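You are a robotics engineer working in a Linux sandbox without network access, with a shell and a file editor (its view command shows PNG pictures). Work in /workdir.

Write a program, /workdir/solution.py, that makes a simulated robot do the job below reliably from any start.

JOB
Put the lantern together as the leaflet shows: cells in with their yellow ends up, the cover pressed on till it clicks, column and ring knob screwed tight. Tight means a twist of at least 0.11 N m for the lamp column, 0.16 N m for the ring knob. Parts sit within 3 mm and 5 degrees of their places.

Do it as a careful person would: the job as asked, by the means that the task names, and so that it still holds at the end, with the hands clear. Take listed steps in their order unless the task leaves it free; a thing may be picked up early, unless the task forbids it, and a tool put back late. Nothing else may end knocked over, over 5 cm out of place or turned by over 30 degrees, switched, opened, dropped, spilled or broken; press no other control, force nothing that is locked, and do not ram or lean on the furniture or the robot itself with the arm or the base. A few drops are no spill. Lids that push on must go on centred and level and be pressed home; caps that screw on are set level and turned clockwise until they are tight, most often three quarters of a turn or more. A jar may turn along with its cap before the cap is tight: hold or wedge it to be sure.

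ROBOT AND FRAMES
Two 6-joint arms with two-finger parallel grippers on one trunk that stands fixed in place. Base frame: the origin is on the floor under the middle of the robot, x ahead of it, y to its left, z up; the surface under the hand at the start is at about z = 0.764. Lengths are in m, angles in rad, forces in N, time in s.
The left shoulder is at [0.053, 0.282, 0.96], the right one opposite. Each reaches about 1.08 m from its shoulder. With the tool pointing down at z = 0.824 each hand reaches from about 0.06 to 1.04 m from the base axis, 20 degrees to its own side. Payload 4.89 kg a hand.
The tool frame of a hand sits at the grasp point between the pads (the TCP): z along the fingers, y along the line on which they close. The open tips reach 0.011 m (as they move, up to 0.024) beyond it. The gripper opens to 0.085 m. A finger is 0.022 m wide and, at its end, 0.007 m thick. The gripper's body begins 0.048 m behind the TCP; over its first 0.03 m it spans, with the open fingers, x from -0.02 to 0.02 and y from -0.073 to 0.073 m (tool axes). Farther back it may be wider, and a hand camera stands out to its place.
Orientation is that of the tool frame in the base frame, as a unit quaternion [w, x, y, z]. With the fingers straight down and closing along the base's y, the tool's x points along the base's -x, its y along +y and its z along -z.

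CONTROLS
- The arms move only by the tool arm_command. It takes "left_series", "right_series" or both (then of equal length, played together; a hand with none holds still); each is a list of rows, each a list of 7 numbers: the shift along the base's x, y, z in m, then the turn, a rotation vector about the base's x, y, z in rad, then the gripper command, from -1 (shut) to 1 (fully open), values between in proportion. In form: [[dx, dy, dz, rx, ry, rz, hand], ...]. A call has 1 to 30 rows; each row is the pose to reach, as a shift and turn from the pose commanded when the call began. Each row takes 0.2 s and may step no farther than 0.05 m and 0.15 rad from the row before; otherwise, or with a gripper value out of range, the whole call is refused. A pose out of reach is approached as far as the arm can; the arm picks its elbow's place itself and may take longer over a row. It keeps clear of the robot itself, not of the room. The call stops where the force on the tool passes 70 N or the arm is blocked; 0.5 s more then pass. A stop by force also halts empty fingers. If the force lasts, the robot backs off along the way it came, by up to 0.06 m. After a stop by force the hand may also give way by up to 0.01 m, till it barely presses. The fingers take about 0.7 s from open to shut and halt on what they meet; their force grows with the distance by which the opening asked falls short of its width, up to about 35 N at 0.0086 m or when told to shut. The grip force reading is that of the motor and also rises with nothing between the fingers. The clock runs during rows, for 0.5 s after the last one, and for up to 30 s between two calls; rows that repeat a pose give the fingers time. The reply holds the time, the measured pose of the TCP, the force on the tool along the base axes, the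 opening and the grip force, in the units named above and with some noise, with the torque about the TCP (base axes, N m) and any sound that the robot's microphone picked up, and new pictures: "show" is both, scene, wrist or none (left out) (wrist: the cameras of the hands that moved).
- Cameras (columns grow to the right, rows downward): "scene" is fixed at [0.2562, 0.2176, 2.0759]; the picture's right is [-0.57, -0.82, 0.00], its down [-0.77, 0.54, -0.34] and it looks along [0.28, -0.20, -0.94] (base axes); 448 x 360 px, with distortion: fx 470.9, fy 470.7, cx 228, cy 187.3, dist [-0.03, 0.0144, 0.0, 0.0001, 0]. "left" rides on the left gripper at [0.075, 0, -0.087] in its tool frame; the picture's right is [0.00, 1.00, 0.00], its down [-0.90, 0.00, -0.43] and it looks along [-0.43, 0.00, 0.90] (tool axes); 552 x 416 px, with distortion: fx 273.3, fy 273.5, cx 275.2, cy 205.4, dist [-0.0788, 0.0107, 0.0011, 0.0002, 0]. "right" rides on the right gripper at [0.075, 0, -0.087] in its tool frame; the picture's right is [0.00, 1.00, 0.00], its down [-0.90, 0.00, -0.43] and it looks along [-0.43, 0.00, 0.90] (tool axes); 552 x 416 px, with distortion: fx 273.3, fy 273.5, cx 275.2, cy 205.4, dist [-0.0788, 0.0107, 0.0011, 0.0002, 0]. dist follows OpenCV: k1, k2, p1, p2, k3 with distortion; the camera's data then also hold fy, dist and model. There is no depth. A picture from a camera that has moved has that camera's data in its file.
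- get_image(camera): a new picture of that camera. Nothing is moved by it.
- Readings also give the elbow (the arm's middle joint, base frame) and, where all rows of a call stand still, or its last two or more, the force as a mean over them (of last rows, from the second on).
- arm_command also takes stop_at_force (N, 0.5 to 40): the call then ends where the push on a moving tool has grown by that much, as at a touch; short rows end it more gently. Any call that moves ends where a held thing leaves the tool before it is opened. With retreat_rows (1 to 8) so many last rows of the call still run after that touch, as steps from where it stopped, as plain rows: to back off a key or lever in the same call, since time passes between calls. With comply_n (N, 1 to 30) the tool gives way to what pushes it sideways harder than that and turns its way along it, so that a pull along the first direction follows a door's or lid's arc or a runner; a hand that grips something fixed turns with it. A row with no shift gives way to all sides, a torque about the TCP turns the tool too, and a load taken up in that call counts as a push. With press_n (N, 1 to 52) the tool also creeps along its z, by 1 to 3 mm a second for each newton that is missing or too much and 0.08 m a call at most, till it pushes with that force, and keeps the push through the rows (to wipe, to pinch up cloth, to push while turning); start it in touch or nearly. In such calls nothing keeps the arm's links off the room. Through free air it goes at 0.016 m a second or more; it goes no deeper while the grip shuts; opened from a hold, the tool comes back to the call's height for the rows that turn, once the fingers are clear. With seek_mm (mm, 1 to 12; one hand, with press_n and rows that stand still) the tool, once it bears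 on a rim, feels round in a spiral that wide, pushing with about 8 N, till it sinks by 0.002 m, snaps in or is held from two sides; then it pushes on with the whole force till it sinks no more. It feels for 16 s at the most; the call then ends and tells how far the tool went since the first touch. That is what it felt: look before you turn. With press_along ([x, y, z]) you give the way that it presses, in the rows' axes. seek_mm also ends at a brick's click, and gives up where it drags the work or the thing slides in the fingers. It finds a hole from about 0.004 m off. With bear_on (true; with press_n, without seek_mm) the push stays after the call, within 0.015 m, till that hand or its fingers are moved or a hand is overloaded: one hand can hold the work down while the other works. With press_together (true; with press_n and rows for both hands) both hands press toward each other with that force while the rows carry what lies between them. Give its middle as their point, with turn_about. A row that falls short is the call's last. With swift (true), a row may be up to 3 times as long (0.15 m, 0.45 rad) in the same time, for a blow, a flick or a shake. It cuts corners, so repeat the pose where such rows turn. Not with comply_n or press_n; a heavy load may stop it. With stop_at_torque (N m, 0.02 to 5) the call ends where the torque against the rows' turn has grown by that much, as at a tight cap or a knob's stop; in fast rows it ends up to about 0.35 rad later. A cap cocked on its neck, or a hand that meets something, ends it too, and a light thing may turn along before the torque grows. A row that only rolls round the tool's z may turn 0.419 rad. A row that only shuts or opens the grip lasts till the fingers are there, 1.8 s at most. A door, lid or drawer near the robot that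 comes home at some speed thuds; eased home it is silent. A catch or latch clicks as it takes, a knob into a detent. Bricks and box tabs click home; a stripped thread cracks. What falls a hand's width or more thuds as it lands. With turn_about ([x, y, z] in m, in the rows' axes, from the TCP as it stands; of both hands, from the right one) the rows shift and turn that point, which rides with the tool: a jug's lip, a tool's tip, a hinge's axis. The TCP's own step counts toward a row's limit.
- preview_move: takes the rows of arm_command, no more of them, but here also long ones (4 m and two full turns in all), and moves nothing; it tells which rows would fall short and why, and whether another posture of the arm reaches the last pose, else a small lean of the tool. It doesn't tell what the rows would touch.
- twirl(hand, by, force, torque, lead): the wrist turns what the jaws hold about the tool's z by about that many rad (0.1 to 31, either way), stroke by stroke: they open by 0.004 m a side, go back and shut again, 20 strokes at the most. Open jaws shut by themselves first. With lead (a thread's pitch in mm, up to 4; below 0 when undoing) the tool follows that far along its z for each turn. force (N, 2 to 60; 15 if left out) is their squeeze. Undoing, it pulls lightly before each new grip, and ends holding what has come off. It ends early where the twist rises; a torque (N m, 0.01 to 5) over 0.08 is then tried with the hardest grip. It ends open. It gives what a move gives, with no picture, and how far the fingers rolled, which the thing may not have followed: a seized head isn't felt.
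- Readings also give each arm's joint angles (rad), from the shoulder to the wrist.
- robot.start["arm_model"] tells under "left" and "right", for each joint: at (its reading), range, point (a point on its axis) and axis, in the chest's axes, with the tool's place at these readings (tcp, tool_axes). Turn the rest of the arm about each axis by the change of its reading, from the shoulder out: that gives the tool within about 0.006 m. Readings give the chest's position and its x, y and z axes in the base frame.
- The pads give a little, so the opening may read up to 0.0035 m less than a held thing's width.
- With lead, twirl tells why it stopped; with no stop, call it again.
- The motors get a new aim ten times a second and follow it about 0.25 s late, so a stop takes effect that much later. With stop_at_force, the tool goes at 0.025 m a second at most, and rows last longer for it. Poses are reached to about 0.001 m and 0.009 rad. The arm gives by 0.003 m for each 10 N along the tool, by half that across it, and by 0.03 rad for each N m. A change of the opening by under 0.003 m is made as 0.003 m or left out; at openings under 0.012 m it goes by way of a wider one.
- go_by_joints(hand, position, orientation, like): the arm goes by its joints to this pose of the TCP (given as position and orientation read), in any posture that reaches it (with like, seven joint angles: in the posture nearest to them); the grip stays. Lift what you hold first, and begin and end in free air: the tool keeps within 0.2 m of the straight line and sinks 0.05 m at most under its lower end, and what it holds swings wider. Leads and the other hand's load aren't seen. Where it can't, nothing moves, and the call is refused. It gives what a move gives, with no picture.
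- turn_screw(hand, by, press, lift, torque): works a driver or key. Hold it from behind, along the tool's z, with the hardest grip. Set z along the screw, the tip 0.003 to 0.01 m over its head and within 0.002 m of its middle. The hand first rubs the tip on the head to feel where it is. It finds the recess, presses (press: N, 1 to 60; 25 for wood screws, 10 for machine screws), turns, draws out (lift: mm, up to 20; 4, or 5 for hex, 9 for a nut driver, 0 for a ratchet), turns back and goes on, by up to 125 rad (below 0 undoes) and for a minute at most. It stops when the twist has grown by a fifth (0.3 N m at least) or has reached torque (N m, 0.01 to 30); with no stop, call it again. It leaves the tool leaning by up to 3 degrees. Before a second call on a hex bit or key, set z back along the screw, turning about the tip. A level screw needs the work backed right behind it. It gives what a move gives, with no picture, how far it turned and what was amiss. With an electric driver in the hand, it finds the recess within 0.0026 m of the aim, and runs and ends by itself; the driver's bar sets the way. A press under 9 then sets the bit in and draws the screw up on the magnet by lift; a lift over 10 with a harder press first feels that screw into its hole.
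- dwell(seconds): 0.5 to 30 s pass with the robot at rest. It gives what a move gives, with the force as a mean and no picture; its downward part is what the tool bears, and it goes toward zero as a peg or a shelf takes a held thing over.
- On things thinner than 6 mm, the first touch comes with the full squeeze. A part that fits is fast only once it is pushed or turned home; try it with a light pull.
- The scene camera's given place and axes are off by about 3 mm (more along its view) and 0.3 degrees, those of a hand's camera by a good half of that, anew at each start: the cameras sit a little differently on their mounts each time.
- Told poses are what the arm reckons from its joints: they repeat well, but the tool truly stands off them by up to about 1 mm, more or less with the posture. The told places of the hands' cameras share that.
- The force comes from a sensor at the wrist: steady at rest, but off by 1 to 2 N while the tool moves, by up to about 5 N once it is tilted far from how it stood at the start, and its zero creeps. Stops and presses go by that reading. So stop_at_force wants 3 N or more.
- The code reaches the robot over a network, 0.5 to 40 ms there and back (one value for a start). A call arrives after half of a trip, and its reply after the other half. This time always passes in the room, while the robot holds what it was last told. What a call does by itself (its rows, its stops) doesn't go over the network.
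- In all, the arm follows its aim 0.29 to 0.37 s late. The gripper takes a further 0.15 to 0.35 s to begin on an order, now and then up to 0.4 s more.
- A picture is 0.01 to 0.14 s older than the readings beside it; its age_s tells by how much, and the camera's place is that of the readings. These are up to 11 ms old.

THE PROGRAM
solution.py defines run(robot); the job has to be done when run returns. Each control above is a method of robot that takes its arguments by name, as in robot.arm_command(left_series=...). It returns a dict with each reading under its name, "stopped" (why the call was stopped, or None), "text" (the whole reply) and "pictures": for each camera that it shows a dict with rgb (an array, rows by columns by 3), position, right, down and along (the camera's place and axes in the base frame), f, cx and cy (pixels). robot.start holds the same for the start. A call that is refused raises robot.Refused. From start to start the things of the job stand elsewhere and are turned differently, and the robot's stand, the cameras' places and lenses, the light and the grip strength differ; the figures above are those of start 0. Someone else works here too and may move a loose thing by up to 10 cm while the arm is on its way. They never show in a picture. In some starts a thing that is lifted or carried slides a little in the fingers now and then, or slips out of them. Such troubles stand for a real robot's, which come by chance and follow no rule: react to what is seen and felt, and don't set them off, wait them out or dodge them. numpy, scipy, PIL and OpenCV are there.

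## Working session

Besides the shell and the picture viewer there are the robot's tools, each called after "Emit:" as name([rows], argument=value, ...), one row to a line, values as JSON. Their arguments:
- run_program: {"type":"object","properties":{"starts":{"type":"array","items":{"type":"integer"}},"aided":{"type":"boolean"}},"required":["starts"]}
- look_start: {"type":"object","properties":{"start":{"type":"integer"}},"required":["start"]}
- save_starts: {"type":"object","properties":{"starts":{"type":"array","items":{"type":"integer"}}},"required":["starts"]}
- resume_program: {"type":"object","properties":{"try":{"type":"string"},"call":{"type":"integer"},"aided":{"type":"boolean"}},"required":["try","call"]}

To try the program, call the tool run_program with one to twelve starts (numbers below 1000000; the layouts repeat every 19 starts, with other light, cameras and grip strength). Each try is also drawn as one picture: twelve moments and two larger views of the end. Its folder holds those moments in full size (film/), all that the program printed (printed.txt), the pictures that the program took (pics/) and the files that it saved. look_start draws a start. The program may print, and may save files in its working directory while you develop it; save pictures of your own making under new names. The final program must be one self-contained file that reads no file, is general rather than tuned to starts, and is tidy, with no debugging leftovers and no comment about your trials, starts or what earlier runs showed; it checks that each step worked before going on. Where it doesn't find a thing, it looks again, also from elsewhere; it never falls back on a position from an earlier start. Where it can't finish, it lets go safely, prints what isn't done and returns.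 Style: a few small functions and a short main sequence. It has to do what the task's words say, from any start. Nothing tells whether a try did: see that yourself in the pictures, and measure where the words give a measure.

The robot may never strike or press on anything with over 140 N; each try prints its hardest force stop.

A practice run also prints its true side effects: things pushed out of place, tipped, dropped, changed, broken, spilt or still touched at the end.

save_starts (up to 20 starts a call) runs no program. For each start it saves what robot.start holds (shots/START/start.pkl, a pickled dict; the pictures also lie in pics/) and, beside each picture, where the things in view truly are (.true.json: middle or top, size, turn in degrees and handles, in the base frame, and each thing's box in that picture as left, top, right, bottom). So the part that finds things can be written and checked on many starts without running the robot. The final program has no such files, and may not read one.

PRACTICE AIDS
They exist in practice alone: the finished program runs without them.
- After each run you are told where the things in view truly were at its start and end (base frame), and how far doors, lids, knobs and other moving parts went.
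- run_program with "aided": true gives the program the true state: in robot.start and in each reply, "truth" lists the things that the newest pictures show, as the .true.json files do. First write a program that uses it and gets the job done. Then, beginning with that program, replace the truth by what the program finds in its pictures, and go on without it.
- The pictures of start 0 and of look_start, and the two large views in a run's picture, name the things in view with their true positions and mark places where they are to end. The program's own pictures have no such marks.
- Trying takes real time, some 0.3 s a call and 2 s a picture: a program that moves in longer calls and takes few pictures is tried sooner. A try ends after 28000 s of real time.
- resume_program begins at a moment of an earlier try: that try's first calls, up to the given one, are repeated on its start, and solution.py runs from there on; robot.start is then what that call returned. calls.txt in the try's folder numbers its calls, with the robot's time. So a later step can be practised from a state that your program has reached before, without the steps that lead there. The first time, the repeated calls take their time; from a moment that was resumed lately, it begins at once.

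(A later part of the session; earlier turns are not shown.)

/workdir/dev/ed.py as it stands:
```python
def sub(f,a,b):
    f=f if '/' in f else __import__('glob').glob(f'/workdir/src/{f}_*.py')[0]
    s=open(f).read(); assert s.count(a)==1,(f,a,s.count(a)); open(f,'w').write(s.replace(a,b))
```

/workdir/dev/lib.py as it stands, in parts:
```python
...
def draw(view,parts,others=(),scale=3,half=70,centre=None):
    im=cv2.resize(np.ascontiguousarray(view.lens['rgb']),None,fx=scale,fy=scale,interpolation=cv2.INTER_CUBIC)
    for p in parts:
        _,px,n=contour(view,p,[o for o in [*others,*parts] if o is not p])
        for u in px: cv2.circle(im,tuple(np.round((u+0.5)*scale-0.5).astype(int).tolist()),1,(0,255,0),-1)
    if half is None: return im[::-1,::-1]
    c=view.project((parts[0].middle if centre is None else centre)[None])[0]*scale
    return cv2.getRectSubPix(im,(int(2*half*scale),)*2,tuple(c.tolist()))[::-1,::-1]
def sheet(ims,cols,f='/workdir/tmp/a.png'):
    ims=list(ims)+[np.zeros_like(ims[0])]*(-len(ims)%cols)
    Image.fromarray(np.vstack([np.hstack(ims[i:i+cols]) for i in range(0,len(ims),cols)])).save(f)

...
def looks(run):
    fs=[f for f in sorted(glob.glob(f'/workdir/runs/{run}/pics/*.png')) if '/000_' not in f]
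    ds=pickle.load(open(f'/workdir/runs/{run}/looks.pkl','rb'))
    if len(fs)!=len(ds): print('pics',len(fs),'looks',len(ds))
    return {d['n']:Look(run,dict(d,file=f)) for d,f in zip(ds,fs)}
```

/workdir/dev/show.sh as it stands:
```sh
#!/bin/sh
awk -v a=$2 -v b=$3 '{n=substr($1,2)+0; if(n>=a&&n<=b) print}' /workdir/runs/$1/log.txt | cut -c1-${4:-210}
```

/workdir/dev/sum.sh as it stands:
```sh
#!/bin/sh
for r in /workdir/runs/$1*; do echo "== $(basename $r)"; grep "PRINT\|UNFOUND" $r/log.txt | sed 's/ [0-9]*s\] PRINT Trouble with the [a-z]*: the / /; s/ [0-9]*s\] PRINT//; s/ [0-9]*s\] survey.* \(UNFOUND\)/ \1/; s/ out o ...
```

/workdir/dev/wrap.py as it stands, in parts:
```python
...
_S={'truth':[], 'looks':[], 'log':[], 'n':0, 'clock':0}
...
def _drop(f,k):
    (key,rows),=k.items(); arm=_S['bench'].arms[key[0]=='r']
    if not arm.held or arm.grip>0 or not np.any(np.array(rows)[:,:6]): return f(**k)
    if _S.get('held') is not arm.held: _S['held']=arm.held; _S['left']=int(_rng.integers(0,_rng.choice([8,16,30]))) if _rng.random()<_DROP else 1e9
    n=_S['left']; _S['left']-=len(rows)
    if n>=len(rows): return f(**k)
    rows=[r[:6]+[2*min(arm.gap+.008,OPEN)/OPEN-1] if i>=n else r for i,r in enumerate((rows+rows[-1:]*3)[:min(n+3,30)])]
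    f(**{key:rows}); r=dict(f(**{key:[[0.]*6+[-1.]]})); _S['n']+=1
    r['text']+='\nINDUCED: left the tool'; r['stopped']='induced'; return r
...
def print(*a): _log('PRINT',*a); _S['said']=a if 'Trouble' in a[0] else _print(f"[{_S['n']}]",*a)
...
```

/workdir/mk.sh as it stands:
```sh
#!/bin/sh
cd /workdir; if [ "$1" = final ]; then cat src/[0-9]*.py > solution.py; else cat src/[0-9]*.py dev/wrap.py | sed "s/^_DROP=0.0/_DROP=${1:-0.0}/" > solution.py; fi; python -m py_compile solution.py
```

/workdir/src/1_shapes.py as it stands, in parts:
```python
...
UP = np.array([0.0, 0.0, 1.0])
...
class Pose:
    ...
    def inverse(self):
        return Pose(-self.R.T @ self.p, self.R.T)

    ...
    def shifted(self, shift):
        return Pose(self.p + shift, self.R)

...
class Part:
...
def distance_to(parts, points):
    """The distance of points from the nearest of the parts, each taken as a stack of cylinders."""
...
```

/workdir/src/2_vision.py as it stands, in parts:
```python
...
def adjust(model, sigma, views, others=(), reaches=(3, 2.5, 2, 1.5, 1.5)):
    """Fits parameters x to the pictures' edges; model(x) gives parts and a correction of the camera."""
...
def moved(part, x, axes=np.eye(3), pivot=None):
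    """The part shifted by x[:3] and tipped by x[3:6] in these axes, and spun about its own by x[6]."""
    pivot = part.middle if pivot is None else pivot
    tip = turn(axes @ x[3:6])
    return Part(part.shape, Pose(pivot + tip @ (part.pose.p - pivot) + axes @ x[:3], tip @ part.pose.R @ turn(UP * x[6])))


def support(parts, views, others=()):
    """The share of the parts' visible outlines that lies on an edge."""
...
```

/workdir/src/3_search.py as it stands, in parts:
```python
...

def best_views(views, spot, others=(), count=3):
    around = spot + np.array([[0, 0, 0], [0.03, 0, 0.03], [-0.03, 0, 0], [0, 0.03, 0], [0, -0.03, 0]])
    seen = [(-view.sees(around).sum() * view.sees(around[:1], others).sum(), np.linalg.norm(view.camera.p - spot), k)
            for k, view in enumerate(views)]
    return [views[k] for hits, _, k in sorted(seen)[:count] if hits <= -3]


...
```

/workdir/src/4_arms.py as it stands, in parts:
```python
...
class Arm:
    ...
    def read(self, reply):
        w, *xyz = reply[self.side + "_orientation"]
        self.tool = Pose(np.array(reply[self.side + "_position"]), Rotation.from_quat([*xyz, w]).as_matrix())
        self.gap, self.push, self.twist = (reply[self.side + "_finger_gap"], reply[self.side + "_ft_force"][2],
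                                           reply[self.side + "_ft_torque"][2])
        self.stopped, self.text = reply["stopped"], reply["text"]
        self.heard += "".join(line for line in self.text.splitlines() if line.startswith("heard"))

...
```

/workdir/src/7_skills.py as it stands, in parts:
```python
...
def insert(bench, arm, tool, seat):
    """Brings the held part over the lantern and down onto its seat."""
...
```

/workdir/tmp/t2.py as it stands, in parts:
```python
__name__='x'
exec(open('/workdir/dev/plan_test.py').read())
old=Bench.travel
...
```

```bash
cd /workdir && dev/show.sh 024_start30 45 145 190 | grep -v "refit \(hood\|cover\|column\|knob\|cone\|globe\)"; for s in 24 26 27; do grep -B3 "INDUCED" runs/024_start$s/log.txt | grep "plan\|INDUCED" | cut -c1-150; done
```

```text
[45 83s]   refit cell 0.61 moved [-0.2, 0.1, 0.0] err [0.5, -0.3, 0.0] tilt 0.0/0
[46 84s]     arm_command l {'stop_at_force': 6} p [594.2, 51.7, 842.9] F [0.3, 0.0, 0.2] gap 0.0383  []
[52 92s]     arm_command l {} p [708.1, 69.6, 898.9] F [-0.1, -0.1, -0.4] gap 0.0 STOP ['INDUCED: left the tool']
[52 92s] PRINT Trouble with the cell: the cell slipped out of the fingers.
[71 116s]   lantern 0.52 last 0.53 [682.2, 70.9, 772.1] err [-0.8, 0.9, 0.1] tilt 0.0/0
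[71 116s]   refit cell 0.63 moved [0.2, 0.9, -0.2] err [1.3, 0.3, -0.1] tilt 90.0/90
[71 116s]   refit cell 0.56 moved [-0.1, 0.0, 0.2] err [0.5, 0.2, 0.2] tilt 0.1/0
[71 116s]   refit cell 0.00 moved [-15.0, -15.0, 0.0] err [-15.8, -13.2, 0.1] tilt 0.0/0
[71 116s]   refit cell 0.00 moved [-15.0, -15.0, 0.0] err [-51.7, 7.7, 0.1] tilt 0.0/0
[71 116s]   refit cell 0.00 moved [-15.0, -15.0, 0.0] err [-51.9, -33.8, 0.1] tilt 0.0/0
[90 155s]   lantern 0.52 last 0.53 [682.8, 70.3, 772.1] err [-0.2, 0.3, 0.1] tilt 0.0/0
[90 155s]   refit cell 0.57 moved [0.1, 0.2, 0.2] err [1.4, 0.6, 0.3] tilt 90.0/90
[90 155s]   refit cell 0.57 moved [0.1, -0.6, -0.0] err [0.6, -0.4, -0.0] tilt 0.1/0
[90 155s]   refit cell 0.00 moved [-15.0, -15.0, 0.0] err [-15.2, -14.0, 0.1] tilt 0.0/0
[90 155s]   refit cell 0.00 moved [-15.0, -15.0, 0.0] err [-50.9, 7.3, 0.1] tilt 0.0/0
[90 155s]   refit cell 0.00 moved [-15.0, -15.0, 0.0] err [-51.5, -34.3, 0.1] tilt 0.0/0
[90 155s] survey hood 0.73 cover 0.41 cell 0.57 cell 0.57~ column 0.73 knob 0.70~ cone 0.53 globe 0.56  UNFOUND cell [0.707, 0.069, 0.81] tilt 0
[90 155s] plan cell ('left', 0.65, 'direct', 'hand', [0.0, 0.0, 70.6], [18.0, 20.0])
[95 181s]   refit cell 0.63 moved [0.1, 0.6, 0.0] err [0.7, 0.2, 0.0] tilt 0.0/0
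[97 182s]   refit cell 0.64 moved [0.0, -0.3, 0.0] err [0.8, -0.1, 0.1] tilt 0.0/0
[98 184s]     arm_command l {'stop_at_force': 6} p [560.5, 326.4, 843.0] F [-0.7, 0.2, 0.3] gap 0.0383  []
[105 191s]   gauge 0.43 [0.0, 0.1, 61.5] ax [-0.025, 0.001, -1.0] err [1.6, -0.6, -2.8] tilt 1.1/0
[105 191s]   lantern 0.67 last 0.68 [683.3, 69.8, 772.1] err [0.3, -0.2, 0.1] tilt 0.0/0
[105 191s]   goal [705.8, 69.7, 839.5]
[107 193s]     arm_command l {'stop_at_force': 5} p [705.6, 70.7, 886.8] F [0.7, -0.8, 2.6] gap 0.018 STOP []
[108 210s]     arm_command l {'press_n': 8, 'press_along': [0, 0, -1], 'seek_mm': 3} p [701.4, 70.8, 886.8] F [1.5, -1.9, 6.2] gap 0.018  ['the left tool went since the first touch: [-0.0024
[111 213s]     arm_command l {'stop_at_force': 5} p [700.9, 70.8, 886.7] F [0.5, -0.2, 1.6] gap 0.018 STOP []
[114 214s]   gauge 0.34 [0.1, 0.4, 61.4] ax [-0.026, -0.001, -1.0] err [1.6, 0.1, -18.0] tilt 0.3/0
[114 214s]   lantern 0.66 last 0.67 [683.2, 70.2, 772.1] err [0.2, 0.2, 0.1] tilt 0.0/0
[114 214s]   goal [705.7, 70.0, 839.4]
[116 216s]     arm_command l {'stop_at_force': 5} p [706.1, 69.9, 886.6] F [0.7, -0.5, 0.8] gap 0.018 STOP []
[117 234s]     arm_command l {'press_n': 8, 'press_along': [0, 0, -1], 'seek_mm': 3} p [703.5, 69.8, 886.6] F [1.2, -2.4, 6.9] gap 0.018  ['the left tool went since the first touch: [-0.0027
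[119 236s]     arm_command l {'stop_at_force': 5} p [703.6, 70.5, 886.6] F [0.3, -0.6, 1.5] gap 0.018 STOP []
[122 238s]   gauge 0.36 [1.4, 0.6, 56.0] ax [-0.026, -0.002, -1.0] err [0.5, -0.0, -13.0] tilt 0.3/0
[122 238s]   lantern 0.65 last 0.65 [683.9, 70.2, 772.1] err [0.9, 0.2, 0.1] tilt 0.0/0
[122 238s]   goal [707.7, 69.9, 834.1]
[125 240s]     arm_command l {'stop_at_force': 5} p [708.0, 70.3, 886.7] F [0.3, -0.3, 1.2] gap 0.018 STOP []
[126 258s]     arm_command l {'press_n': 8, 'press_along': [0, 0, -1], 'seek_mm': 3} p [705.4, 70.1, 886.8] F [1.1, -2.2, 7.0] gap 0.018  ['the left tool went since the first touch: [-0.0027
[129 261s]     arm_command l {'stop_at_force': 5} p [704.7, 71.0, 886.6] F [1.0, -0.7, -0.2] gap 0.018 STOP []
[136 267s]   gauge 0.44 [-0.1, 0.3, 45.2] ax [-0.033, -0.001, -0.999] err [2.0, 0.8, -1.8] tilt 0.0/1
[138 270s]     arm_command l {'stop_at_force': 4} p [559.9, 325.7, 815.9] F [0.5, -0.2, 1.0] gap 0.018 STOP []
[140 272s] PRINT Trouble with the cell: the cell does not go onto its seat.
[149 232s]     arm_command r {} p [660.2, 23.2, 970.3] F [0.0, -0.1, 0.5] gap 0.0 STOP ['INDUCED: left the tool']
[219 426s]     arm_command r {} p [624.1, 67.8, 1023.3] F [0.3, -0.6, 1.3] gap 0.0 STOP ['INDUCED: left the tool']
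[231 433s]     arm_command r {} p [848.7, -198.6, 1073.5] F [0.3, 0.0, -1.6] gap 0.0 STOP ['INDUCED: left the tool']
[280 511s]     arm_command r {} p [687.8, -85.8, 885.4] F [0.5, -1.4, -1.2] gap 0.0 STOP ['INDUCED: left the tool']
[153 234s]     arm_command r {} p [713.7, -120.4, 920.2] F [0.4, 0.1, -0.1] gap 0.0 STOP ['INDUCED: left the tool']
[184 288s]     arm_command r {} p [650.2, -7.3, 969.9] F [0.5, 0.1, -0.2] gap 0.0 STOP ['INDUCED: left the tool']
[214 337s]     arm_command r {} p [633.4, 20.9, 971.7] F [0.9, -0.1, -0.1] gap 0.0 STOP ['INDUCED: left the tool']
```

```bash
cd /workdir && python - <<'E'
import sys; sys.path.insert(0,'/workdir/dev')
from ed import sub
sub('3','''def best_views(views, spot, others=(), count=3):
''','''def best_views(views, spot, others=(), count=3):
    """The nearest views that show a spot and what is round it."""
    others = [other for other in others if distance_to([other], spot) > 0]
''')
W='/workdir/dev/wrap.py'
sub(W,'''_S['left']=int(_rng.integers(0,_rng.choice([8,16,30]))) if _rng.random()<_DROP else 1e9
    n=_S['left']; _S['left']-=len(rows)
    if n>=len(rows): return f(**k)
''','''_S['left']=int(_rng.integers(0,15)) if _rng.random()<_DROP and _S.get('step')!=len(_S['bench'].lantern) else 1e9
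    n=max(_S['left'],0); _S['left']-=len(rows)+2
    if n>=len(rows): return f(**k)
    _S['step']=len(_S['bench'].lantern)
''')
E
./mk.sh 0.7
```

```text
(no output)
```

Emit:
run_program(starts=[49,28,29,31,32,33], aided=true)

```text
start 49: the program ran to its end; ended at 1148 s after 594 calls; force stops 0; side effects: none; picture: runs/025_start49/film.png
truly, at the start (base frame, m): rechargeable cell middle [0.56, 0.326, 0.804], turned 56.0 degrees; rechargeable cell middle [0.594, 0.052, 0.804], turned -40.0 degrees; rechargeable cell middle [0.49, 0.162, 0.773], turned -88.0 degrees; reflector cone middle [0.561, -0.079, 0.781], turned 24.0 degrees; lantern globe middle [0.645, -0.045, 0.819], turned -153.0 degrees; lantern hood middle [0.589, -0.234, 0.784], turned 49.0 degrees; battery cover middle [0.704, 0.192, 0.802], turned -75.0 degrees; lamp column middle [0.763, -0.07, 0.829], turned -90.0 degrees; ring knob middle [0.813, -0.053, 0.786], turned -168.0 degrees; lantern base middle [0.683, 0.07, 0.796], turned -90.0 degrees; rubber mallet middle [0.71, -0.4, 0.793], turned 6.0 degrees; lantern parts board middle [0.693, 0.07, 0.776], turned -90.0 degrees
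truly, at the end (base frame, m): reflector cone middle [0.093, 0.177, 0.055], turned 95.0 degrees; lantern globe middle [0.645, -0.045, 0.819], turned -153.0 degrees; lantern hood middle [0.589, -0.235, 0.784], turned 49.0 degrees; battery cover middle [0.682, 0.071, 0.843], turned -87.0 degrees; lamp column middle [0.682, 0.071, 0.918], turned -74.0 degrees; ring knob middle [0.81, -0.053, 0.786], turned -167.0 degrees; right tool box catch middle [0.688, -0.577, 0.896], turned to 0.0 degrees (shut 0.0, open 100.0); yellow t-shirt middle [0.412, -0.7, 0.786], its own corners (two of the hem, then the upper outer ends) [[0.361, -0.723, 0.767], [0.416, -0.694, 0.766], [0.444, -0.762, 0.765], [0.368, -0.585, 0.765]], the middle of its top edge [0.457, -0.665, 0.766], 22% lying open
truly, parts that move: right tool box catch turns from 0 (shut) to 100 (open) degrees: 0 at the start, 0 to 0 on the way, 0 at the end; tool box lid turns from 0 (shut) to 105 (open) degrees: -0 at the start, -0 to -0 on the way, -0 at the end; spray bottle trigger turns from 0 (shut) to 20 (open) degrees: -0 at the start, -0 to -0 on the way, -0 at the end; left tool box catch turns from 0 (shut) to 100 (open) degrees: 0 at the start, 0 to 0 on the way, 0 at the end
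[594] Not on the lantern: cone, globe, hood, knob.
calls 594 clock 1148 real 780 cpu 179

start 28: the program ran to its end; ended at 984 s after 541 calls; force stops 0; side effects: none; picture: runs/025_start28/film.png
truly, at the start (base frame, m): rechargeable cell middle [0.723, 0.369, 0.804], turned -45.0 degrees; rechargeable cell middle [0.763, 0.195, 0.804], turned 24.0 degrees; rechargeable cell middle [0.634, 0.229, 0.804], turned 143.0 degrees; reflector cone middle [0.665, -0.019, 0.781], turned -50.0 degrees; lantern globe middle [0.922, -0.179, 0.819], turned 69.0 degrees; lantern hood middle [0.774, -0.106, 0.785], turned -29.0 degrees; battery cover middle [0.829, 0.308, 0.802], turned 14.0 degrees; lamp column middle [0.863, -0.07, 0.829], turned -90.0 degrees; ring knob middle [0.91, -0.009, 0.786], turned 134.0 degrees; lantern base middle [0.783, 0.07, 0.796], turned -90.0 degrees; lantern parts board middle [0.793, 0.07, 0.776], turned -90.0 degrees
truly, at the end (base frame, m): reflector cone middle [0.682, -0.07, 0.781], turned -50.0 degrees; lantern globe middle [0.938, -0.226, 0.819], turned 71.0 degrees; lantern hood middle [0.79, -0.158, 0.785], turned -30.0 degrees; battery cover middle [0.861, -0.049, 0.843], turned -52.0 degrees; lamp column middle [0.862, -0.07, 0.92], turned -96.0 degrees; yellow t-shirt middle [0.512, -0.7, 0.786], its own corners (two of the hem, then the upper outer ends) [[0.461, -0.723, 0.767], [0.516, -0.694, 0.766], [0.544, -0.762, 0.765], [0.468, -0.585, 0.765]], the middle of its top edge [0.557, -0.665, 0.766], 22% lying open; right tool box catch middle [0.788, -0.577, 0.896], turned to 0.0 degrees (shut 0.0, open 100.0)
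truly, parts that move: right tool box catch turns from 0 (shut) to 100 (open) degrees: 0 at the start, 0 to 0 on the way, 0 at the end; spray bottle trigger turns from 0 (shut) to 20 (open) degrees: -0 at the start, -0 to -0 on the way, -0 at the end; left tool box catch turns from 0 (shut) to 100 (open) degrees: 0 at the start, 0 to 0 on the way, 0 at the end; tool box lid turns from 0 (shut) to 105 (open) degrees: -0 at the start, -0 to -0 on the way, -0 at the end
[541] Not on the lantern: column, cone, globe, hood, knob.
calls 541 clock 984 real 665 cpu 212

start 29: the program ran to its end; ended at 1235 s after 647 calls; force stops 0; side effects: none; picture: runs/025_start29/film.png
truly, at the start (base frame, m): rechargeable cell middle [0.776, 0.26, 0.804], turned -57.0 degrees; rechargeable cell middle [0.65, 0.066, 0.804], turned -141.0 degrees; rechargeable cell middle [0.676, 0.168, 0.804], turned -140.0 degrees; reflector cone middle [0.892, -0.298, 0.781], turned -82.0 degrees; lantern globe middle [0.614, -0.233, 0.817], turned -90.0 degrees; lantern hood middle [0.762, -0.157, 0.785], turned 1.0 degrees; battery cover middle [0.904, 0.069, 0.802], turned 174.0 degrees; lamp column middle [0.863, -0.17, 0.829], turned -90.0 degrees; ring knob middle [0.922, -0.055, 0.786], turned -54.0 degrees; lantern base middle [0.783, -0.03, 0.796], turned -90.0 degrees
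truly, at the end (base frame, m): reflector cone middle [0.784, -0.03, 0.87], turned -110.0 degrees; lantern globe middle [0.784, -0.029, 0.897], turned -80.0 degrees; lantern hood middle [0.785, -0.029, 0.951], turned -76.0 degrees; battery cover middle [0.784, -0.03, 0.843], turned 152.0 degrees; lamp column middle [0.784, -0.03, 0.919], turned -87.0 degrees; ring knob middle [0.784, -0.03, 0.986], turned -90.0 degrees
truly, parts that move: right tool box catch turns from 0 (shut) to 100 (open) degrees: 0 at the start, 0 to 0 on the way, 0 at the end
[647] The lantern is together.
calls 647 clock 1235 real 797 cpu 101

start 31: the program ran to its end; ended at 1120 s after 624 calls; force stops 0; side effects: none; picture: runs/025_start31/film.png
truly, at the start (base frame, m): rechargeable cell middle [0.559, 0.457, 0.773], turned -1.0 degrees; rechargeable cell middle [0.578, 0.284, 0.804], turned -64.0 degrees; rechargeable cell middle [0.488, 0.321, 0.773], turned -87.0 degrees; reflector cone middle [0.631, 0.012, 0.781], turned -23.0 degrees; lantern globe middle [0.753, -0.149, 0.819], turned 39.0 degrees; lantern hood middle [0.571, -0.158, 0.785], turned 177.0 degrees; battery cover middle [0.799, 0.365, 0.802], turned 66.0 degrees; lamp column middle [0.763, -0.02, 0.829], turned -90.0 degrees; ring knob middle [0.835, 0.214, 0.786], turned -85.0 degrees; lantern base middle [0.683, 0.12, 0.796], turned -90.0 degrees; lantern parts board middle [0.693, 0.12, 0.776], turned -90.0 degrees
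truly, at the end (base frame, m): reflector cone middle [0.631, 0.012, 0.781], turned -23.0 degrees; lantern globe middle [0.753, -0.149, 0.819], turned 39.0 degrees; lantern hood middle [0.571, -0.158, 0.785], turned 177.0 degrees; battery cover middle [0.683, 0.12, 0.843], turned 33.0 degrees; lamp column middle [0.746, 0.075, 0.784], turned 180.0 degrees; ring knob middle [0.835, 0.217, 0.786], turned -85.0 degrees; right tool box catch middle [0.688, -0.527, 0.896], turned to 0.0 degrees (shut 0.0, open 100.0); yellow t-shirt middle [0.412, -0.65, 0.786], its own corners (two of the hem, then the upper outer ends) [[0.361, -0.673, 0.767], [0.416, -0.644, 0.766], [0.444, -0.712, 0.765], [0.368, -0.535, 0.765]], the middle of its top edge [0.457, -0.615, 0.766], 22% lying open
truly, parts that move: tool box lid turns from 0 (shut) to 105 (open) degrees: -0 at the start, -0 to -0 on the way, -0 at the end; right tool box catch turns from 0 (shut) to 100 (open) degrees: 0 at the start, 0 to 0 on the way, 0 at the end; left tool box catch turns from 0 (shut) to 100 (open) degrees: 0 at the start, 0 to 0 on the way, 0 at the end; spray bottle trigger turns from 0 (shut) to 20 (open) degrees: -0 at the start, -0 to -0 on the way, -0 at the end
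[624] Not on the lantern: column, cone, globe, hood, knob.
calls 624 clock 1120 real 717 cpu 218

start 32: the program ran to its end; ended at 1138 s after 629 calls; force stops 0; side effects: none; picture: runs/025_start32/film.png
truly, at the start (base frame, m): rechargeable cell middle [0.646, 0.217, 0.804], turned 169.0 degrees; rechargeable cell middle [0.641, 0.022, 0.804], turned -26.0 degrees; rechargeable cell middle [0.686, 0.101, 0.804], turned 38.0 degrees; reflector cone middle [0.635, -0.257, 0.781], turned -2.0 degrees; lantern globe middle [0.973, -0.307, 0.817], turned 90.0 degrees; lantern hood middle [0.707, -0.36, 0.785], turned 69.0 degrees; battery cover middle [0.897, 0.122, 0.802], turned 45.0 degrees; lamp column middle [0.863, -0.22, 0.829], turned -90.0 degrees; ring knob middle [0.781, -0.258, 0.786], turned -169.0 degrees; lantern base middle [0.783, -0.08, 0.796], turned -90.0 degrees
truly, at the end (base frame, m): lantern globe middle [0.782, -0.079, 0.897], turned 91.0 degrees; lantern hood middle [0.783, -0.079, 0.951], turned 105.0 degrees; battery cover middle [0.782, -0.08, 0.843], turned 16.0 degrees; ring knob middle [0.782, -0.08, 0.986], turned 97.0 degrees
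truly, parts that move: right tool box catch turns from 0 (shut) to 100 (open) degrees: 0 at the start, 0 to 0 on the way, 0 at the end; spray bottle trigger turns from 0 (shut) to 20 (open) degrees: -0 at the start, -0 to -0 on the way, -0 at the end
[629] The lantern is together.
calls 629 clock 1138 real 750 cpu 100

start 33: the program ran to its end; ended at 1023 s after 541 calls; force stops 0; side effects: none; picture: runs/025_start33/film.png
truly, at the start (base frame, m): rechargeable cell middle [0.666, 0.41, 0.773], turned 1.0 degrees; rechargeable cell middle [0.666, 0.135, 0.804], turned -30.0 degrees; rechargeable cell middle [0.759, 0.151, 0.804], turned 68.0 degrees; reflector cone middle [0.632, -0.06, 0.781], turned -32.0 degrees; lantern globe middle [0.756, -0.08, 0.819], turned 76.0 degrees; lantern hood middle [0.738, -0.239, 0.784], turned -122.0 degrees; battery cover middle [0.797, 0.313, 0.802], turned 150.0 degrees; lamp column middle [0.863, -0.07, 0.829], turned -90.0 degrees; ring knob middle [0.928, -0.113, 0.786], turned 58.0 degrees; lantern base middle [0.783, 0.07, 0.796], turned -90.0 degrees; lantern parts board middle [0.793, 0.07, 0.776], turned -90.0 degrees
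truly, at the end (base frame, m): reflector cone middle [0.776, 0.096, 0.87], turned -20.0 degrees; lantern globe middle [0.777, 0.095, 0.897], turned 94.0 degrees; lantern hood middle [0.776, 0.096, 0.951], turned -96.0 degrees; battery cover middle [0.776, 0.096, 0.843], turned 125.0 degrees; lamp column middle [0.776, 0.096, 0.919], turned -82.0 degrees; ring knob middle [0.776, 0.096, 0.986], turned 58.0 degrees; yellow t-shirt middle [0.512, -0.7, 0.786], its own corners (two of the hem, then the upper outer ends) [[0.461, -0.723, 0.767], [0.516, -0.694, 0.766], [0.544, -0.762, 0.765], [0.468, -0.585, 0.765]], the middle of its top edge [0.557, -0.665, 0.766], 22% lying open; right tool box catch middle [0.788, -0.577, 0.896], turned to 0.0 degrees (shut 0.0, open 100.0)
truly, parts that move: right tool box catch turns from 0 (shut) to 100 (open) degrees: 0 at the start, 0 to 0 on the way, 0 at the end; tool box lid turns from 0 (shut) to 105 (open) degrees: -0 at the start, -0 to -0 on the way, -0 at the end; left tool box catch turns from 0 (shut) to 100 (open) degrees: 0 at the start, 0 to 0 on the way, 0 at the end
[541] The lantern is together.
calls 541 clock 1023 real 727 cpu 104
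```

```bash
cd /workdir; dev/sum.sh 025 1300; for s in 49 28 29 31 32 33; do echo $s; grep "plan\|INDUCED\|left the tool\|stopped in row.*held" runs/025_start$s/log.txt | grep -B1 "INDUCED\|held thing" | grep -v "^--" | sed "s/'hand'.*//; s/ F \[.*STOP//; s/arm_command//" | paste - - | cut -c1-170; done
```

```text
== 025_start28
[71 cell slipped. [113 cell slipped. [183 cover slipped. [260 right hand fell short of its aim. [298 UNFOUND column [0.862, -0.069, 0.92] tilt 23 [301 column is no longer where it was. [337 UNFOUND column [0.862, -0.069, 0.92] tilt 23 [344 column is no longer where it was. [382 UNFOUND column [0.862, -0.07, 0.92] tilt 23 [387 column is no longer where it was. [425 UNFOUND column [0.862, -0.07, 0.92] tilt 23 [429 column is no longer where it was. [467 UNFOUND column [0.862, -0.07, 0.92] tilt 23 [467 Trouble with the column: no column is found that can be taken. [504 UNFOUND column [0.862, -0.07, 0.92] tilt 23 [504 Trouble with the column: no column is found that can be taken. [540 UNFOUND column [0.862, -0.07, 0.92] tilt 23 [540 Trouble with the column: no column is found that can be taken. [541 Not on the lantern: column, cone, globe, hood, knob. 

== 025_start29
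[50 cell slipped. [136 cell slipped. [189 cover slipped. [249 column slipped. [313 cone slipped. [359 globe slipped. [406 hood slipped. [457 knob slipped. [479 UNFOUND knob [0.917, -0.059, 0.783] tilt 112 [507 fingers did not close on the knob. [528 UNFOUND knob [0.674, -0.075, 0.783] tilt 112 [533 left hand fell short of its aim. [647 The lantern is together. 

== 025_start31
[51 cell slipped. [122 cell slipped. [198 cell slipped. [230 cell slipped. [281 cover slipped. [338 column slipped. [375 UNFOUND column [0.746, 0.075, 0.784] tilt 90 [379 column is no longer where it was. [414 UNFOUND column [0.746, 0.075, 0.784] tilt 90 [418 column is no longer where it was. [453 UNFOUND column [0.746, 0.075, 0.784] tilt 90 [459 column is no longer where it was. [494 UNFOUND column [0.746, 0.075, 0.784] tilt 90 [500 column is no longer where it was. [535 UNFOUND column [0.746, 0.075, 0.784] tilt 90 [541 column is no longer where it was. [576 UNFOUND column [0.746, 0.075, 0.784] tilt 90 [582 column is no longer where it was. [617 UNFOUND column [0.746, 0.075, 0.784] tilt 90 [623 column is no longer where it was. [624 Not on the lantern: column, cone, globe, hood, knob. 

== 025_start32
[52 cell slipped. [106 cell slipped. [149 cell slipped. [220 cover slipped. [246 cover is no longer where it was. [342 cone slipped. [389 globe slipped. [471 hood slipped. [523 knob slipped. [629 The lantern is together. 

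== 025_start33
[52 cell slipped. [98 cell slipped. [203 column slipped. [241 UNFOUND column [0.787, 0.061, 0.906] tilt 0 [245 column is no longer where it was. [281 UNFOUND column [0.787, 0.061, 0.906] tilt 0 [356 globe slipped. [374 UNFOUND cell [0.8, 0.091, 0.81] tilt 0 [444 knob slipped. [465 UNFOUND cell [0.8, 0.094, 0.81] tilt 0 [541 The lantern is together. 

== 025_start49
[50 cell slipped. [120 cell slipped. [191 cover slipped. [247 column slipped. [317 cone slipped. [354 UNFOUND cone [0.093, 0.177, 0.055] tilt 180 [358 cone is no longer where it was. [393 UNFOUND cone [0.093, 0.177, 0.055] tilt 180 [397 cone is no longer where it was. [432 UNFOUND cone [0.093, 0.177, 0.055] tilt 180 [435 cone is no longer where it was. [471 UNFOUND cone [0.093, 0.177, 0.055] tilt 180 [475 cone is no longer where it was. [511 UNFOUND cone [0.093, 0.177, 0.055] tilt 180 [514 cone is no longer where it was. [550 UNFOUND cone [0.093, 0.177, 0.055] tilt 180 [554 cone is no longer where it was. [589 UNFOUND cone [0.093, 0.177, 0.055] tilt 180 [592 cone is no longer where it was. [594 Not on the lantern: cone, globe, hood, knob. 

49
[39 62s] plan cell ('left', 0.72, 'direct', 	[50 90s]      l {} p [594.5, 52.6, 920.2] ['INDUCED: left the tool']
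[107 175s] plan cell ('left', 1.05, [0.56, 0.105, 0.772], 	[120 195s]      l {} p [469.7, 161.1, 842.2] ['INDUCED: left the tool']
[179 294s] plan cover ('left', 0.36, 'direct', 	[191 308s]      l {} p [704.7, 192.8, 933.8] ['INDUCED: left the tool']
[236 378s] plan column ('right', 0.4, 'direct', 	[247 398s]      r {} p [762.3, -69.4, 920.2] ['INDUCED: left the tool']
[303 577s] plan cone ('right', 2.22, 'direct', 	[317 600s]      r {} p [624.1, 9.2, 1023.9] ['INDUCED: left the tool']
28
[56 96s] plan cell ('left', 0.76, 'direct', 	[71 133s]      l {} p [772.0, 90.8, 896.7] ['INDUCED: left the tool']
[102 189s] plan cell ('left', 0.72, 'direct', 	[113 202s]      l {} p [634.0, 228.8, 869.7] ['INDUCED: left the tool']
[171 284s] plan cover ('left', 0.4, 'direct', 	[183 299s]      l {} p [809.2, 166.9, 909.7] ['INDUCED: left the tool']
29
[39 61s] plan cell ('left', 0.74, 'direct', 	[50 88s]      l {} p [648.8, 65.4, 920.4] ['INDUCED: left the tool']
[124 205s] plan cell ('right', 0.78, 'direct', 	[136 224s]      r {} p [661.2, 23.1, 870.6] ['INDUCED: left the tool']
[175 284s] plan cover ('left', 0.97, 'direct', 	[189 307s]      l {} p [862.5, -34.8, 939.6] ['INDUCED: left the tool']
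[235 377s] plan column ('right', 0.43, 'direct', 	[249 402s]      r {} p [782.0, -31.0, 964.0] ['INDUCED: left the tool']
[298 576s] plan cone ('right', 2.33, 'direct', 	[313 603s]      r {} p [841.3, -197.5, 1003.0] ['INDUCED: left the tool']
[350 666s] plan globe ('right', 0.61, 'direct', 	[359 680s]      r {} p [603.4, -233.1, 893.2] ['INDUCED: left the tool']
[395 739s] plan hood ('right', 0.39, 'direct', 	[406 752s]      r {} p [809.5, -127.0, 1024.4] ['INDUCED: left the tool']
[446 812s] plan knob ('right', 3.07, [0.677, -0.09, 0.772], 	[457 832s]      r {} p [920.7, -60.5, 836.2] ['INDUCED: left the tool']
31
[39 65s] plan cell ('left', 0.65, 'direct', 	[51 95s]      l {} p [707.3, 119.5, 920.5] ['INDUCED: left the tool']
[108 189s] plan cell ('right', 1.28, [0.562, 0.155, 0.772], 	[122 213s]      r {} p [465.4, 319.3, 841.7] ['INDUCED: left the tool']
[181 313s] plan cell ('left', 1.15, [0.562, 0.171, 0.772], 	[198 336s]      l {} p [543.7, 170.6, 849.4] ['stopped in row 1 (left hand): the held thing left the tool; the
[218 364s] plan cell ('left', 0.72, 'direct', 	[230 390s]      l {} p [563.7, 170.1, 940.7] ['INDUCED: left the tool']
[268 452s] plan cover ('left', 0.38, 'direct', 	[281 471s]      l {} p [760.2, 99.3, 910.9] ['INDUCED: left the tool']
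[325 535s] plan column ('right', 0.42, 'direct', 	[338 557s]      r {} p [714.6, 63.1, 969.8] ['INDUCED: left the tool']
32
[40 61s] plan cell ('right', 0.75, 'direct', 	[52 92s]      r {} p [641.7, 22.3, 921.4] ['INDUCED: left the tool']
[90 150s] plan cell ('left', 0.74, 'direct', 	[106 172s]      l {} p [770.6, -57.7, 917.8] ['INDUCED: left the tool']
[136 220s] plan cell ('left', 0.76, 'direct', 	[149 240s]      l {} p [645.8, 217.5, 939.7] ['INDUCED: left the tool']
[206 330s] plan cover ('left', 0.95, 'direct', 	[220 351s]      l {} p [848.0, 35.6, 901.7] ['INDUCED: left the tool']
[328 604s] plan cone ('right', 2.12, 'direct', 	[342 627s]      r {} p [692.4, -179.8, 1023.9] ['INDUCED: left the tool']
[379 688s] plan globe ('right', 1.77, 'direct', 	[389 701s]      r {} p [977.9, -307.3, 1001.7] ['INDUCED: left the tool']
[460 809s] plan hood ('right', 0.34, 'direct', 	[471 823s]      r {} p [706.9, -360.6, 1056.3] ['INDUCED: left the tool']
[512 879s] plan knob ('right', 0.8, [0.659, -0.128, 0.785], 	[523 894s]      r {} p [721.2, -196.1, 830.9] ['INDUCED: left the tool']
33
[39 61s] plan cell ('left', 0.76, 'direct', 	[52 88s]      l {} p [807.3, 70.0, 898.6] ['INDUCED: left the tool']
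[83 142s] plan cell ('left', 0.72, 'direct', 	[98 156s]      l {} p [771.1, 91.3, 918.1] ['INDUCED: left the tool']
[191 287s] plan column ('right', 1.48, 'direct', 	[203 308s]      r {} p [784.1, 67.3, 968.0] ['INDUCED: left the tool']
[345 652s] plan globe ('left', 0.74, 'direct', 	[356 672s]      l {} p [755.8, -79.6, 1021.8] ['INDUCED: left the tool']
[431 777s] plan knob ('right', 1.47, [0.659, -0.1, 0.772], 	[444 794s]      r {} p [659.5, -102.1, 848.0] ['INDUCED: left the tool']
[482 847s] plan knob ('left', 0.6, 'direct', 	[530 1005s]      l {} p [776.5, 96.1, 995.1] ['stopped in row 3 (right hand): the held thing left the tool; the commanded po
```

```bash
cd /workdir && dev/show.sh 025_start28 183 301 230 | grep -v "refit \(hood\|knob\|cone\|globe\)"
```

```text
[183 299s]     arm_command l {} p [809.2, 166.9, 909.7] F [-0.1, 0.7, -0.6] gap 0.0 STOP ['INDUCED: left the tool']
[183 299s] PRINT Trouble with the cover: the cover slipped out of the fingers.
[202 323s]   lantern 0.53 last 0.56 [783.6, 70.8, 771.7] err [0.6, 0.8, -0.3] tilt 0.0/0
[202 323s]   refit cover 0.19 moved [-4.9, -7.7, -0.3] err [-32.4, -107.0, 39.9] tilt 1.4/0
[202 323s]   refit column 0.61 moved [0.1, -0.3, 0.1] err [-0.1, 0.9, 0.1] tilt 0.0/0
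[202 323s] survey hood 0.64 cover 0.47 column 0.61 knob 0.61~ cone 0.43 globe 0.40 
[202 323s] plan cover ('left', 0.42, 'direct', 'hand', [0.0, 0.0, 60.4], [49.0, 20.0])
[207 341s]   refit cover 0.45 moved [0.6, -0.6, -0.2] err [0.1, 0.2, 0.3] tilt 0.1/0
[209 342s]   refit cover 0.55 moved [-0.0, 0.4, -0.1] err [0.1, 0.6, 0.2] tilt 0.1/0
[210 344s]     arm_command l {'stop_at_force': 6} p [811.0, 170.3, 832.3] F [0.1, 0.0, -0.2] gap 0.0687  []
[215 349s]   gauge 0.46 [0.0, -0.1, 60.7] ax [0.003, 0.002, -1.0] err [0.5, 0.3, -0.8] tilt 0.3/0
[215 349s]   lantern 0.63 last 0.56 [784.0, 70.0, 771.7] err [1.0, 0.0, -0.3] tilt 0.0/0
[219 353s]   gauge 0.47 [0.0, 0.1, 60.9] ax [0.001, 0.002, -1.0] err [0.6, 0.0, -0.2] tilt 0.2/0
[219 353s]   lantern 0.58 last 0.00 [783.7, 70.2, 771.7] err [0.7, 0.2, -0.3] tilt 0.0/0
[219 353s]   goal [783.7, 69.9, 872.7]
[221 356s]     arm_command l {'stop_at_force': 5} p [783.4, 70.2, 873.8] F [0.2, 0.4, 1.5] gap 0.0484 STOP []
[222 359s]     arm_command l {'press_n': 25, 'press_along': [0, 0, -1]} p [783.9, 69.6, 871.8] F [-2.4, 2.7, 23.9] gap 0.0484  ['heard: snap']
[228 365s]   lantern 0.50 last 0.53 [783.3, 70.0, 771.7] err [0.3, 0.0, -0.3] tilt 0.0/0
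[228 365s] plan column ('right', 1.59, 'direct', 'hand', [0.0, 0.0, 82.3], [24.0, 20.0])
[233 375s]   refit column 0.68 moved [-0.3, -0.5, 0.1] err [-0.4, 0.4, 0.1] tilt 0.0/0
[235 376s]   refit column 0.67 moved [0.1, -0.1, 0.1] err [-0.3, 0.3, 0.1] tilt 0.1/0
[236 379s]     arm_command r {'stop_at_force': 6} p [862.8, -69.9, 854.5] F [-0.3, -0.4, 0.2] gap 0.044  []
[240 384s]   gauge 0.53 [1.5, 1.0, 82.2] ax [-0.016, -0.009, -1.0] err [-0.9, 0.6, 3.9] tilt 1.2/0
[240 384s]   lantern 0.42 last 0.44 [782.3, 70.6, 771.7] err [-0.7, 0.6, -0.3] tilt 0.0/0
[240 384s]   goal [782.5, 70.5, 942.9]
[242 387s]     arm_command r {'stop_at_force': 5} p [782.6, 70.5, 951.3] F [0.3, 0.0, 0.3] gap 0.0237 STOP []
[243 404s]     arm_command r {'press_n': 8, 'press_along': [0, 0, -1], 'seek_mm': 3} p [779.7, 68.9, 951.2] F [1.8, -4.0, 8.8] gap 0.0237  ['the right tool went since the first touch: [-0.003, -0.0013, 0.0]']
[245 406s]     arm_command r {'stop_at_force': 5} p [779.6, 69.9, 951.5] F [1.0, -1.3, 0.5] gap 0.0237 STOP []
[249 409s]   gauge 0.54 [3.2, 1.0, 81.8] ax [-0.039, -0.007, -0.999] err [-1.2, -0.1, 4.3] tilt 1.0/0
[249 409s]   lantern 0.30 last 0.22 [783.1, 71.2, 771.7] err [0.1, 2.2, -11.3] tilt 0.0/0
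[249 409s]   goal [783.3, 70.9, 942.6]
[251 412s]     arm_command r {'stop_at_force': 5} p [783.9, 71.0, 951.4] F [-0.1, -0.2, -2.5] gap 0.0237 STOP []
[252 429s]     arm_command r {'press_n': 8, 'press_along': [0, 0, -1], 'seek_mm': 3} p [780.9, 71.4, 951.2] F [-0.8, -2.5, 2.9] gap 0.0237  ['the right tool went since the first touch: [-0.0029, 0.0003, 0.0]']
[255 432s]     arm_command r {'stop_at_force': 5} p [780.6, 72.0, 951.3] F [-0.3, -1.2, -1.5] gap 0.0237 STOP []
[258 434s]   gauge 0.53 [4.2, 0.7, 81.6] ax [-0.053, -0.005, -0.999] err [-1.1, -0.3, 4.0] tilt 0.8/0
[258 434s]   lantern 0.25 last 0.18 [783.1, 70.9, 771.7] err [-1.9, -0.1, -11.3] tilt 0.0/0
[260 437s] PRINT Trouble with the column: the right hand fell short of its aim.
[261 438s]     arm_command r {'stop_at_force': 5} p [863.9, -70.2, 955.9] F [-0.5, 3.1, -3.7] gap 0.0252 STOP []
[280 464s]   lantern 0.10 last 0.11 [783.4, 71.8, 771.7] err [-77.6, 120.8, -0.3] tilt 0.0/0
[280 464s]   lantern 0.42 last 0.39 [860.5, -47.3, 772.0] err [-0.5, 1.7, 0.0] tilt 0.0/0
[280 464s]   refit column 0.20 moved [2.7, 0.4, 0.2] err [1.2, 22.2, -1.8] tilt 0.3/23
[298 504s]   lantern 0.41 last 0.38 [860.5, -47.8, 772.0] err [-0.5, 1.2, 0.0] tilt 0.0/0
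[298 504s]   refit column 0.20 moved [1.5, 1.3, 0.5] err [0.0, 22.5, -1.5] tilt 0.5/23
[298 504s] survey hood 0.73 column 0.20 knob 0.47~ cone 0.46 globe 0.55  UNFOUND cell [0.882, -0.059, 0.81] tilt 0 UNFOUND cell [0.858, -0.025, 0.81] tilt 0 UNFOUND cell [0.841, -0.063, 0.81] tilt 0 UNFOUND column [0.862, -0.069, 
[298 504s] plan column ('right', 1.38, [0.708, 0.043, 0.772], 'hand', [27.4, -0.0, 80.1], [24.0, 20.0])
[301 518s]   refit column 0.22 moved [-0.1, -1.9, 0.0] err [-0.1, 20.6, -1.5] tilt 1.1/23
[301 518s] PRINT Trouble with the column: the column is no longer where it was.
```

```bash
cd /workdir && grep -n "^24[23] \|^25[12] " runs/025_start28/calls.txt; grep "^\[243\|^\[252" runs/025_start28/log.txt | cut -c100-500; cat dev/gauge_test.py; cat > tmp/t1.py <<'E'
exec(open('/workdir/dev/lib.py').read())
L=looks('025_start28')
l=L[240]; v=l.view; h=l.held[0]
ims=[]
for dz in (0,.004):
    p=Part(h.shape,l.tool@h.pose.shifted(UP*dz))
    x=adjust(lambda x:([moved(p,x)],None),[.001,.001,.0005,.01,.01,.01,.1],[v]); f=moved(p,x)
    print(dz,support([p],[v]),support([f],[v]),(l.tool.inverse()@f.pose).p)
    ims.append(draw(v,[f],half=130,scale=3,centre=p.middle+UP*.02))
sheet(ims,2)
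E
OMP_NUM_THREADS=1 python tmp/t1.py
```

```text
242:242 387.0 s arm_command
243:243 404.3 s arm_command
251:251 411.5 s arm_command
252:252 428.8 s arm_command
, 951.2] F [1.8, -4.0, 8.8] gap 0.0237  ['the right tool went since the first touch: [-0.003, -0.0013, 0.0]']
, 951.2] F [-0.8, -2.5, 2.9] gap 0.0237  ['the right tool went since the first touch: [-0.0029, 0.0003, 0.0]']
import sys; sys.path.insert(0,'/workdir/dev')
from survey_test import *
from collections import defaultdict
class A: pass
def one(run):
    L=looks(run); ls=list(L.values()); rng=np.random.default_rng(0); out=[]
    for k,l in enumerate(ls):
        if not l.held or ls[k-1].held or not l.true(l.held[0].shape): continue
        h=l.held[0]; S=h.shape; a=A(); a.held=Part(S,h.pose); p=Part(S,l.tool@h.pose)
        t=min(l.true(S),key=lambda t:np.linalg.norm(t['centre']-p.middle))
        f=gauge(a,l.view); e=(f.middle-t['centre'])*1000; tilt=np.degrees(np.arccos(min(1,f.pose.axis[2]))); kind=S.name+('/' if abs(h.pose.axis[2])<.85 else '')
        out.append((kind,'true',np.linalg.norm(e[:2]),abs(e[2]),abs(tilt-t['tilt']),f.score,run,l.n))
        ref=Part(S,a.held.pose)
        for j in range(6):
            an=rng.uniform(0,7); d=rng.uniform(.002,.007); tip=rng.uniform(-.1,.1)*(j%2)
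            a.held=moved(ref,np.array([d*np.cos(an),0,d*np.sin(an),0,tip,0,0]),pivot=np.array([0,0,.01]))
            g=gauge(a,l.view); out.append((kind,'slid',np.linalg.norm((g.pose.p-f.pose.p)[:2])*1000,np.degrees(np.arccos(min(1,g.pose.axis@f.pose.axis))),g.score))
        del l.view
    return out
if __name__=='__main__':
    from multiprocessing import Pool
    cv2.setNumThreads(1); R=defaultdict(list)
    with Pool(2) as p:
        for r in p.imap(one,[r for r in sorted(os.listdir('/workdir/runs')) if any(r.startswith(a) for a in sys.argv[1:])]):
            for x in r: R[x[:2]].append(x[2:])
    P=lambda X,i,q,d=1:np.round(np.percentile([x[i] for x in X],q),d).tolist()
    for s in sorted({k[0] for k in R}):
        T,W=R[s,'true'],R[s,'slid']
        print(f'{s:7}',len(T),'xy',P(T,0,[50,100]),'z',P(T,1,[50,100]),'tilt',P(T,2,[50,100]),'score',P(T,3,[0,50],2),max(T)[4][4:],max(T)[5],'| slid xy',P(W,0,[50,80,95,100]),'tilt',P(W,1,[50,95]))
0 0.29268450624078746 0.551224227121051 [0.00135599 0.0009893  0.08213794]
0.004 0.3531551825541588 0.5637873507693588 [0.00014834 0.00083286 0.08630512]
```

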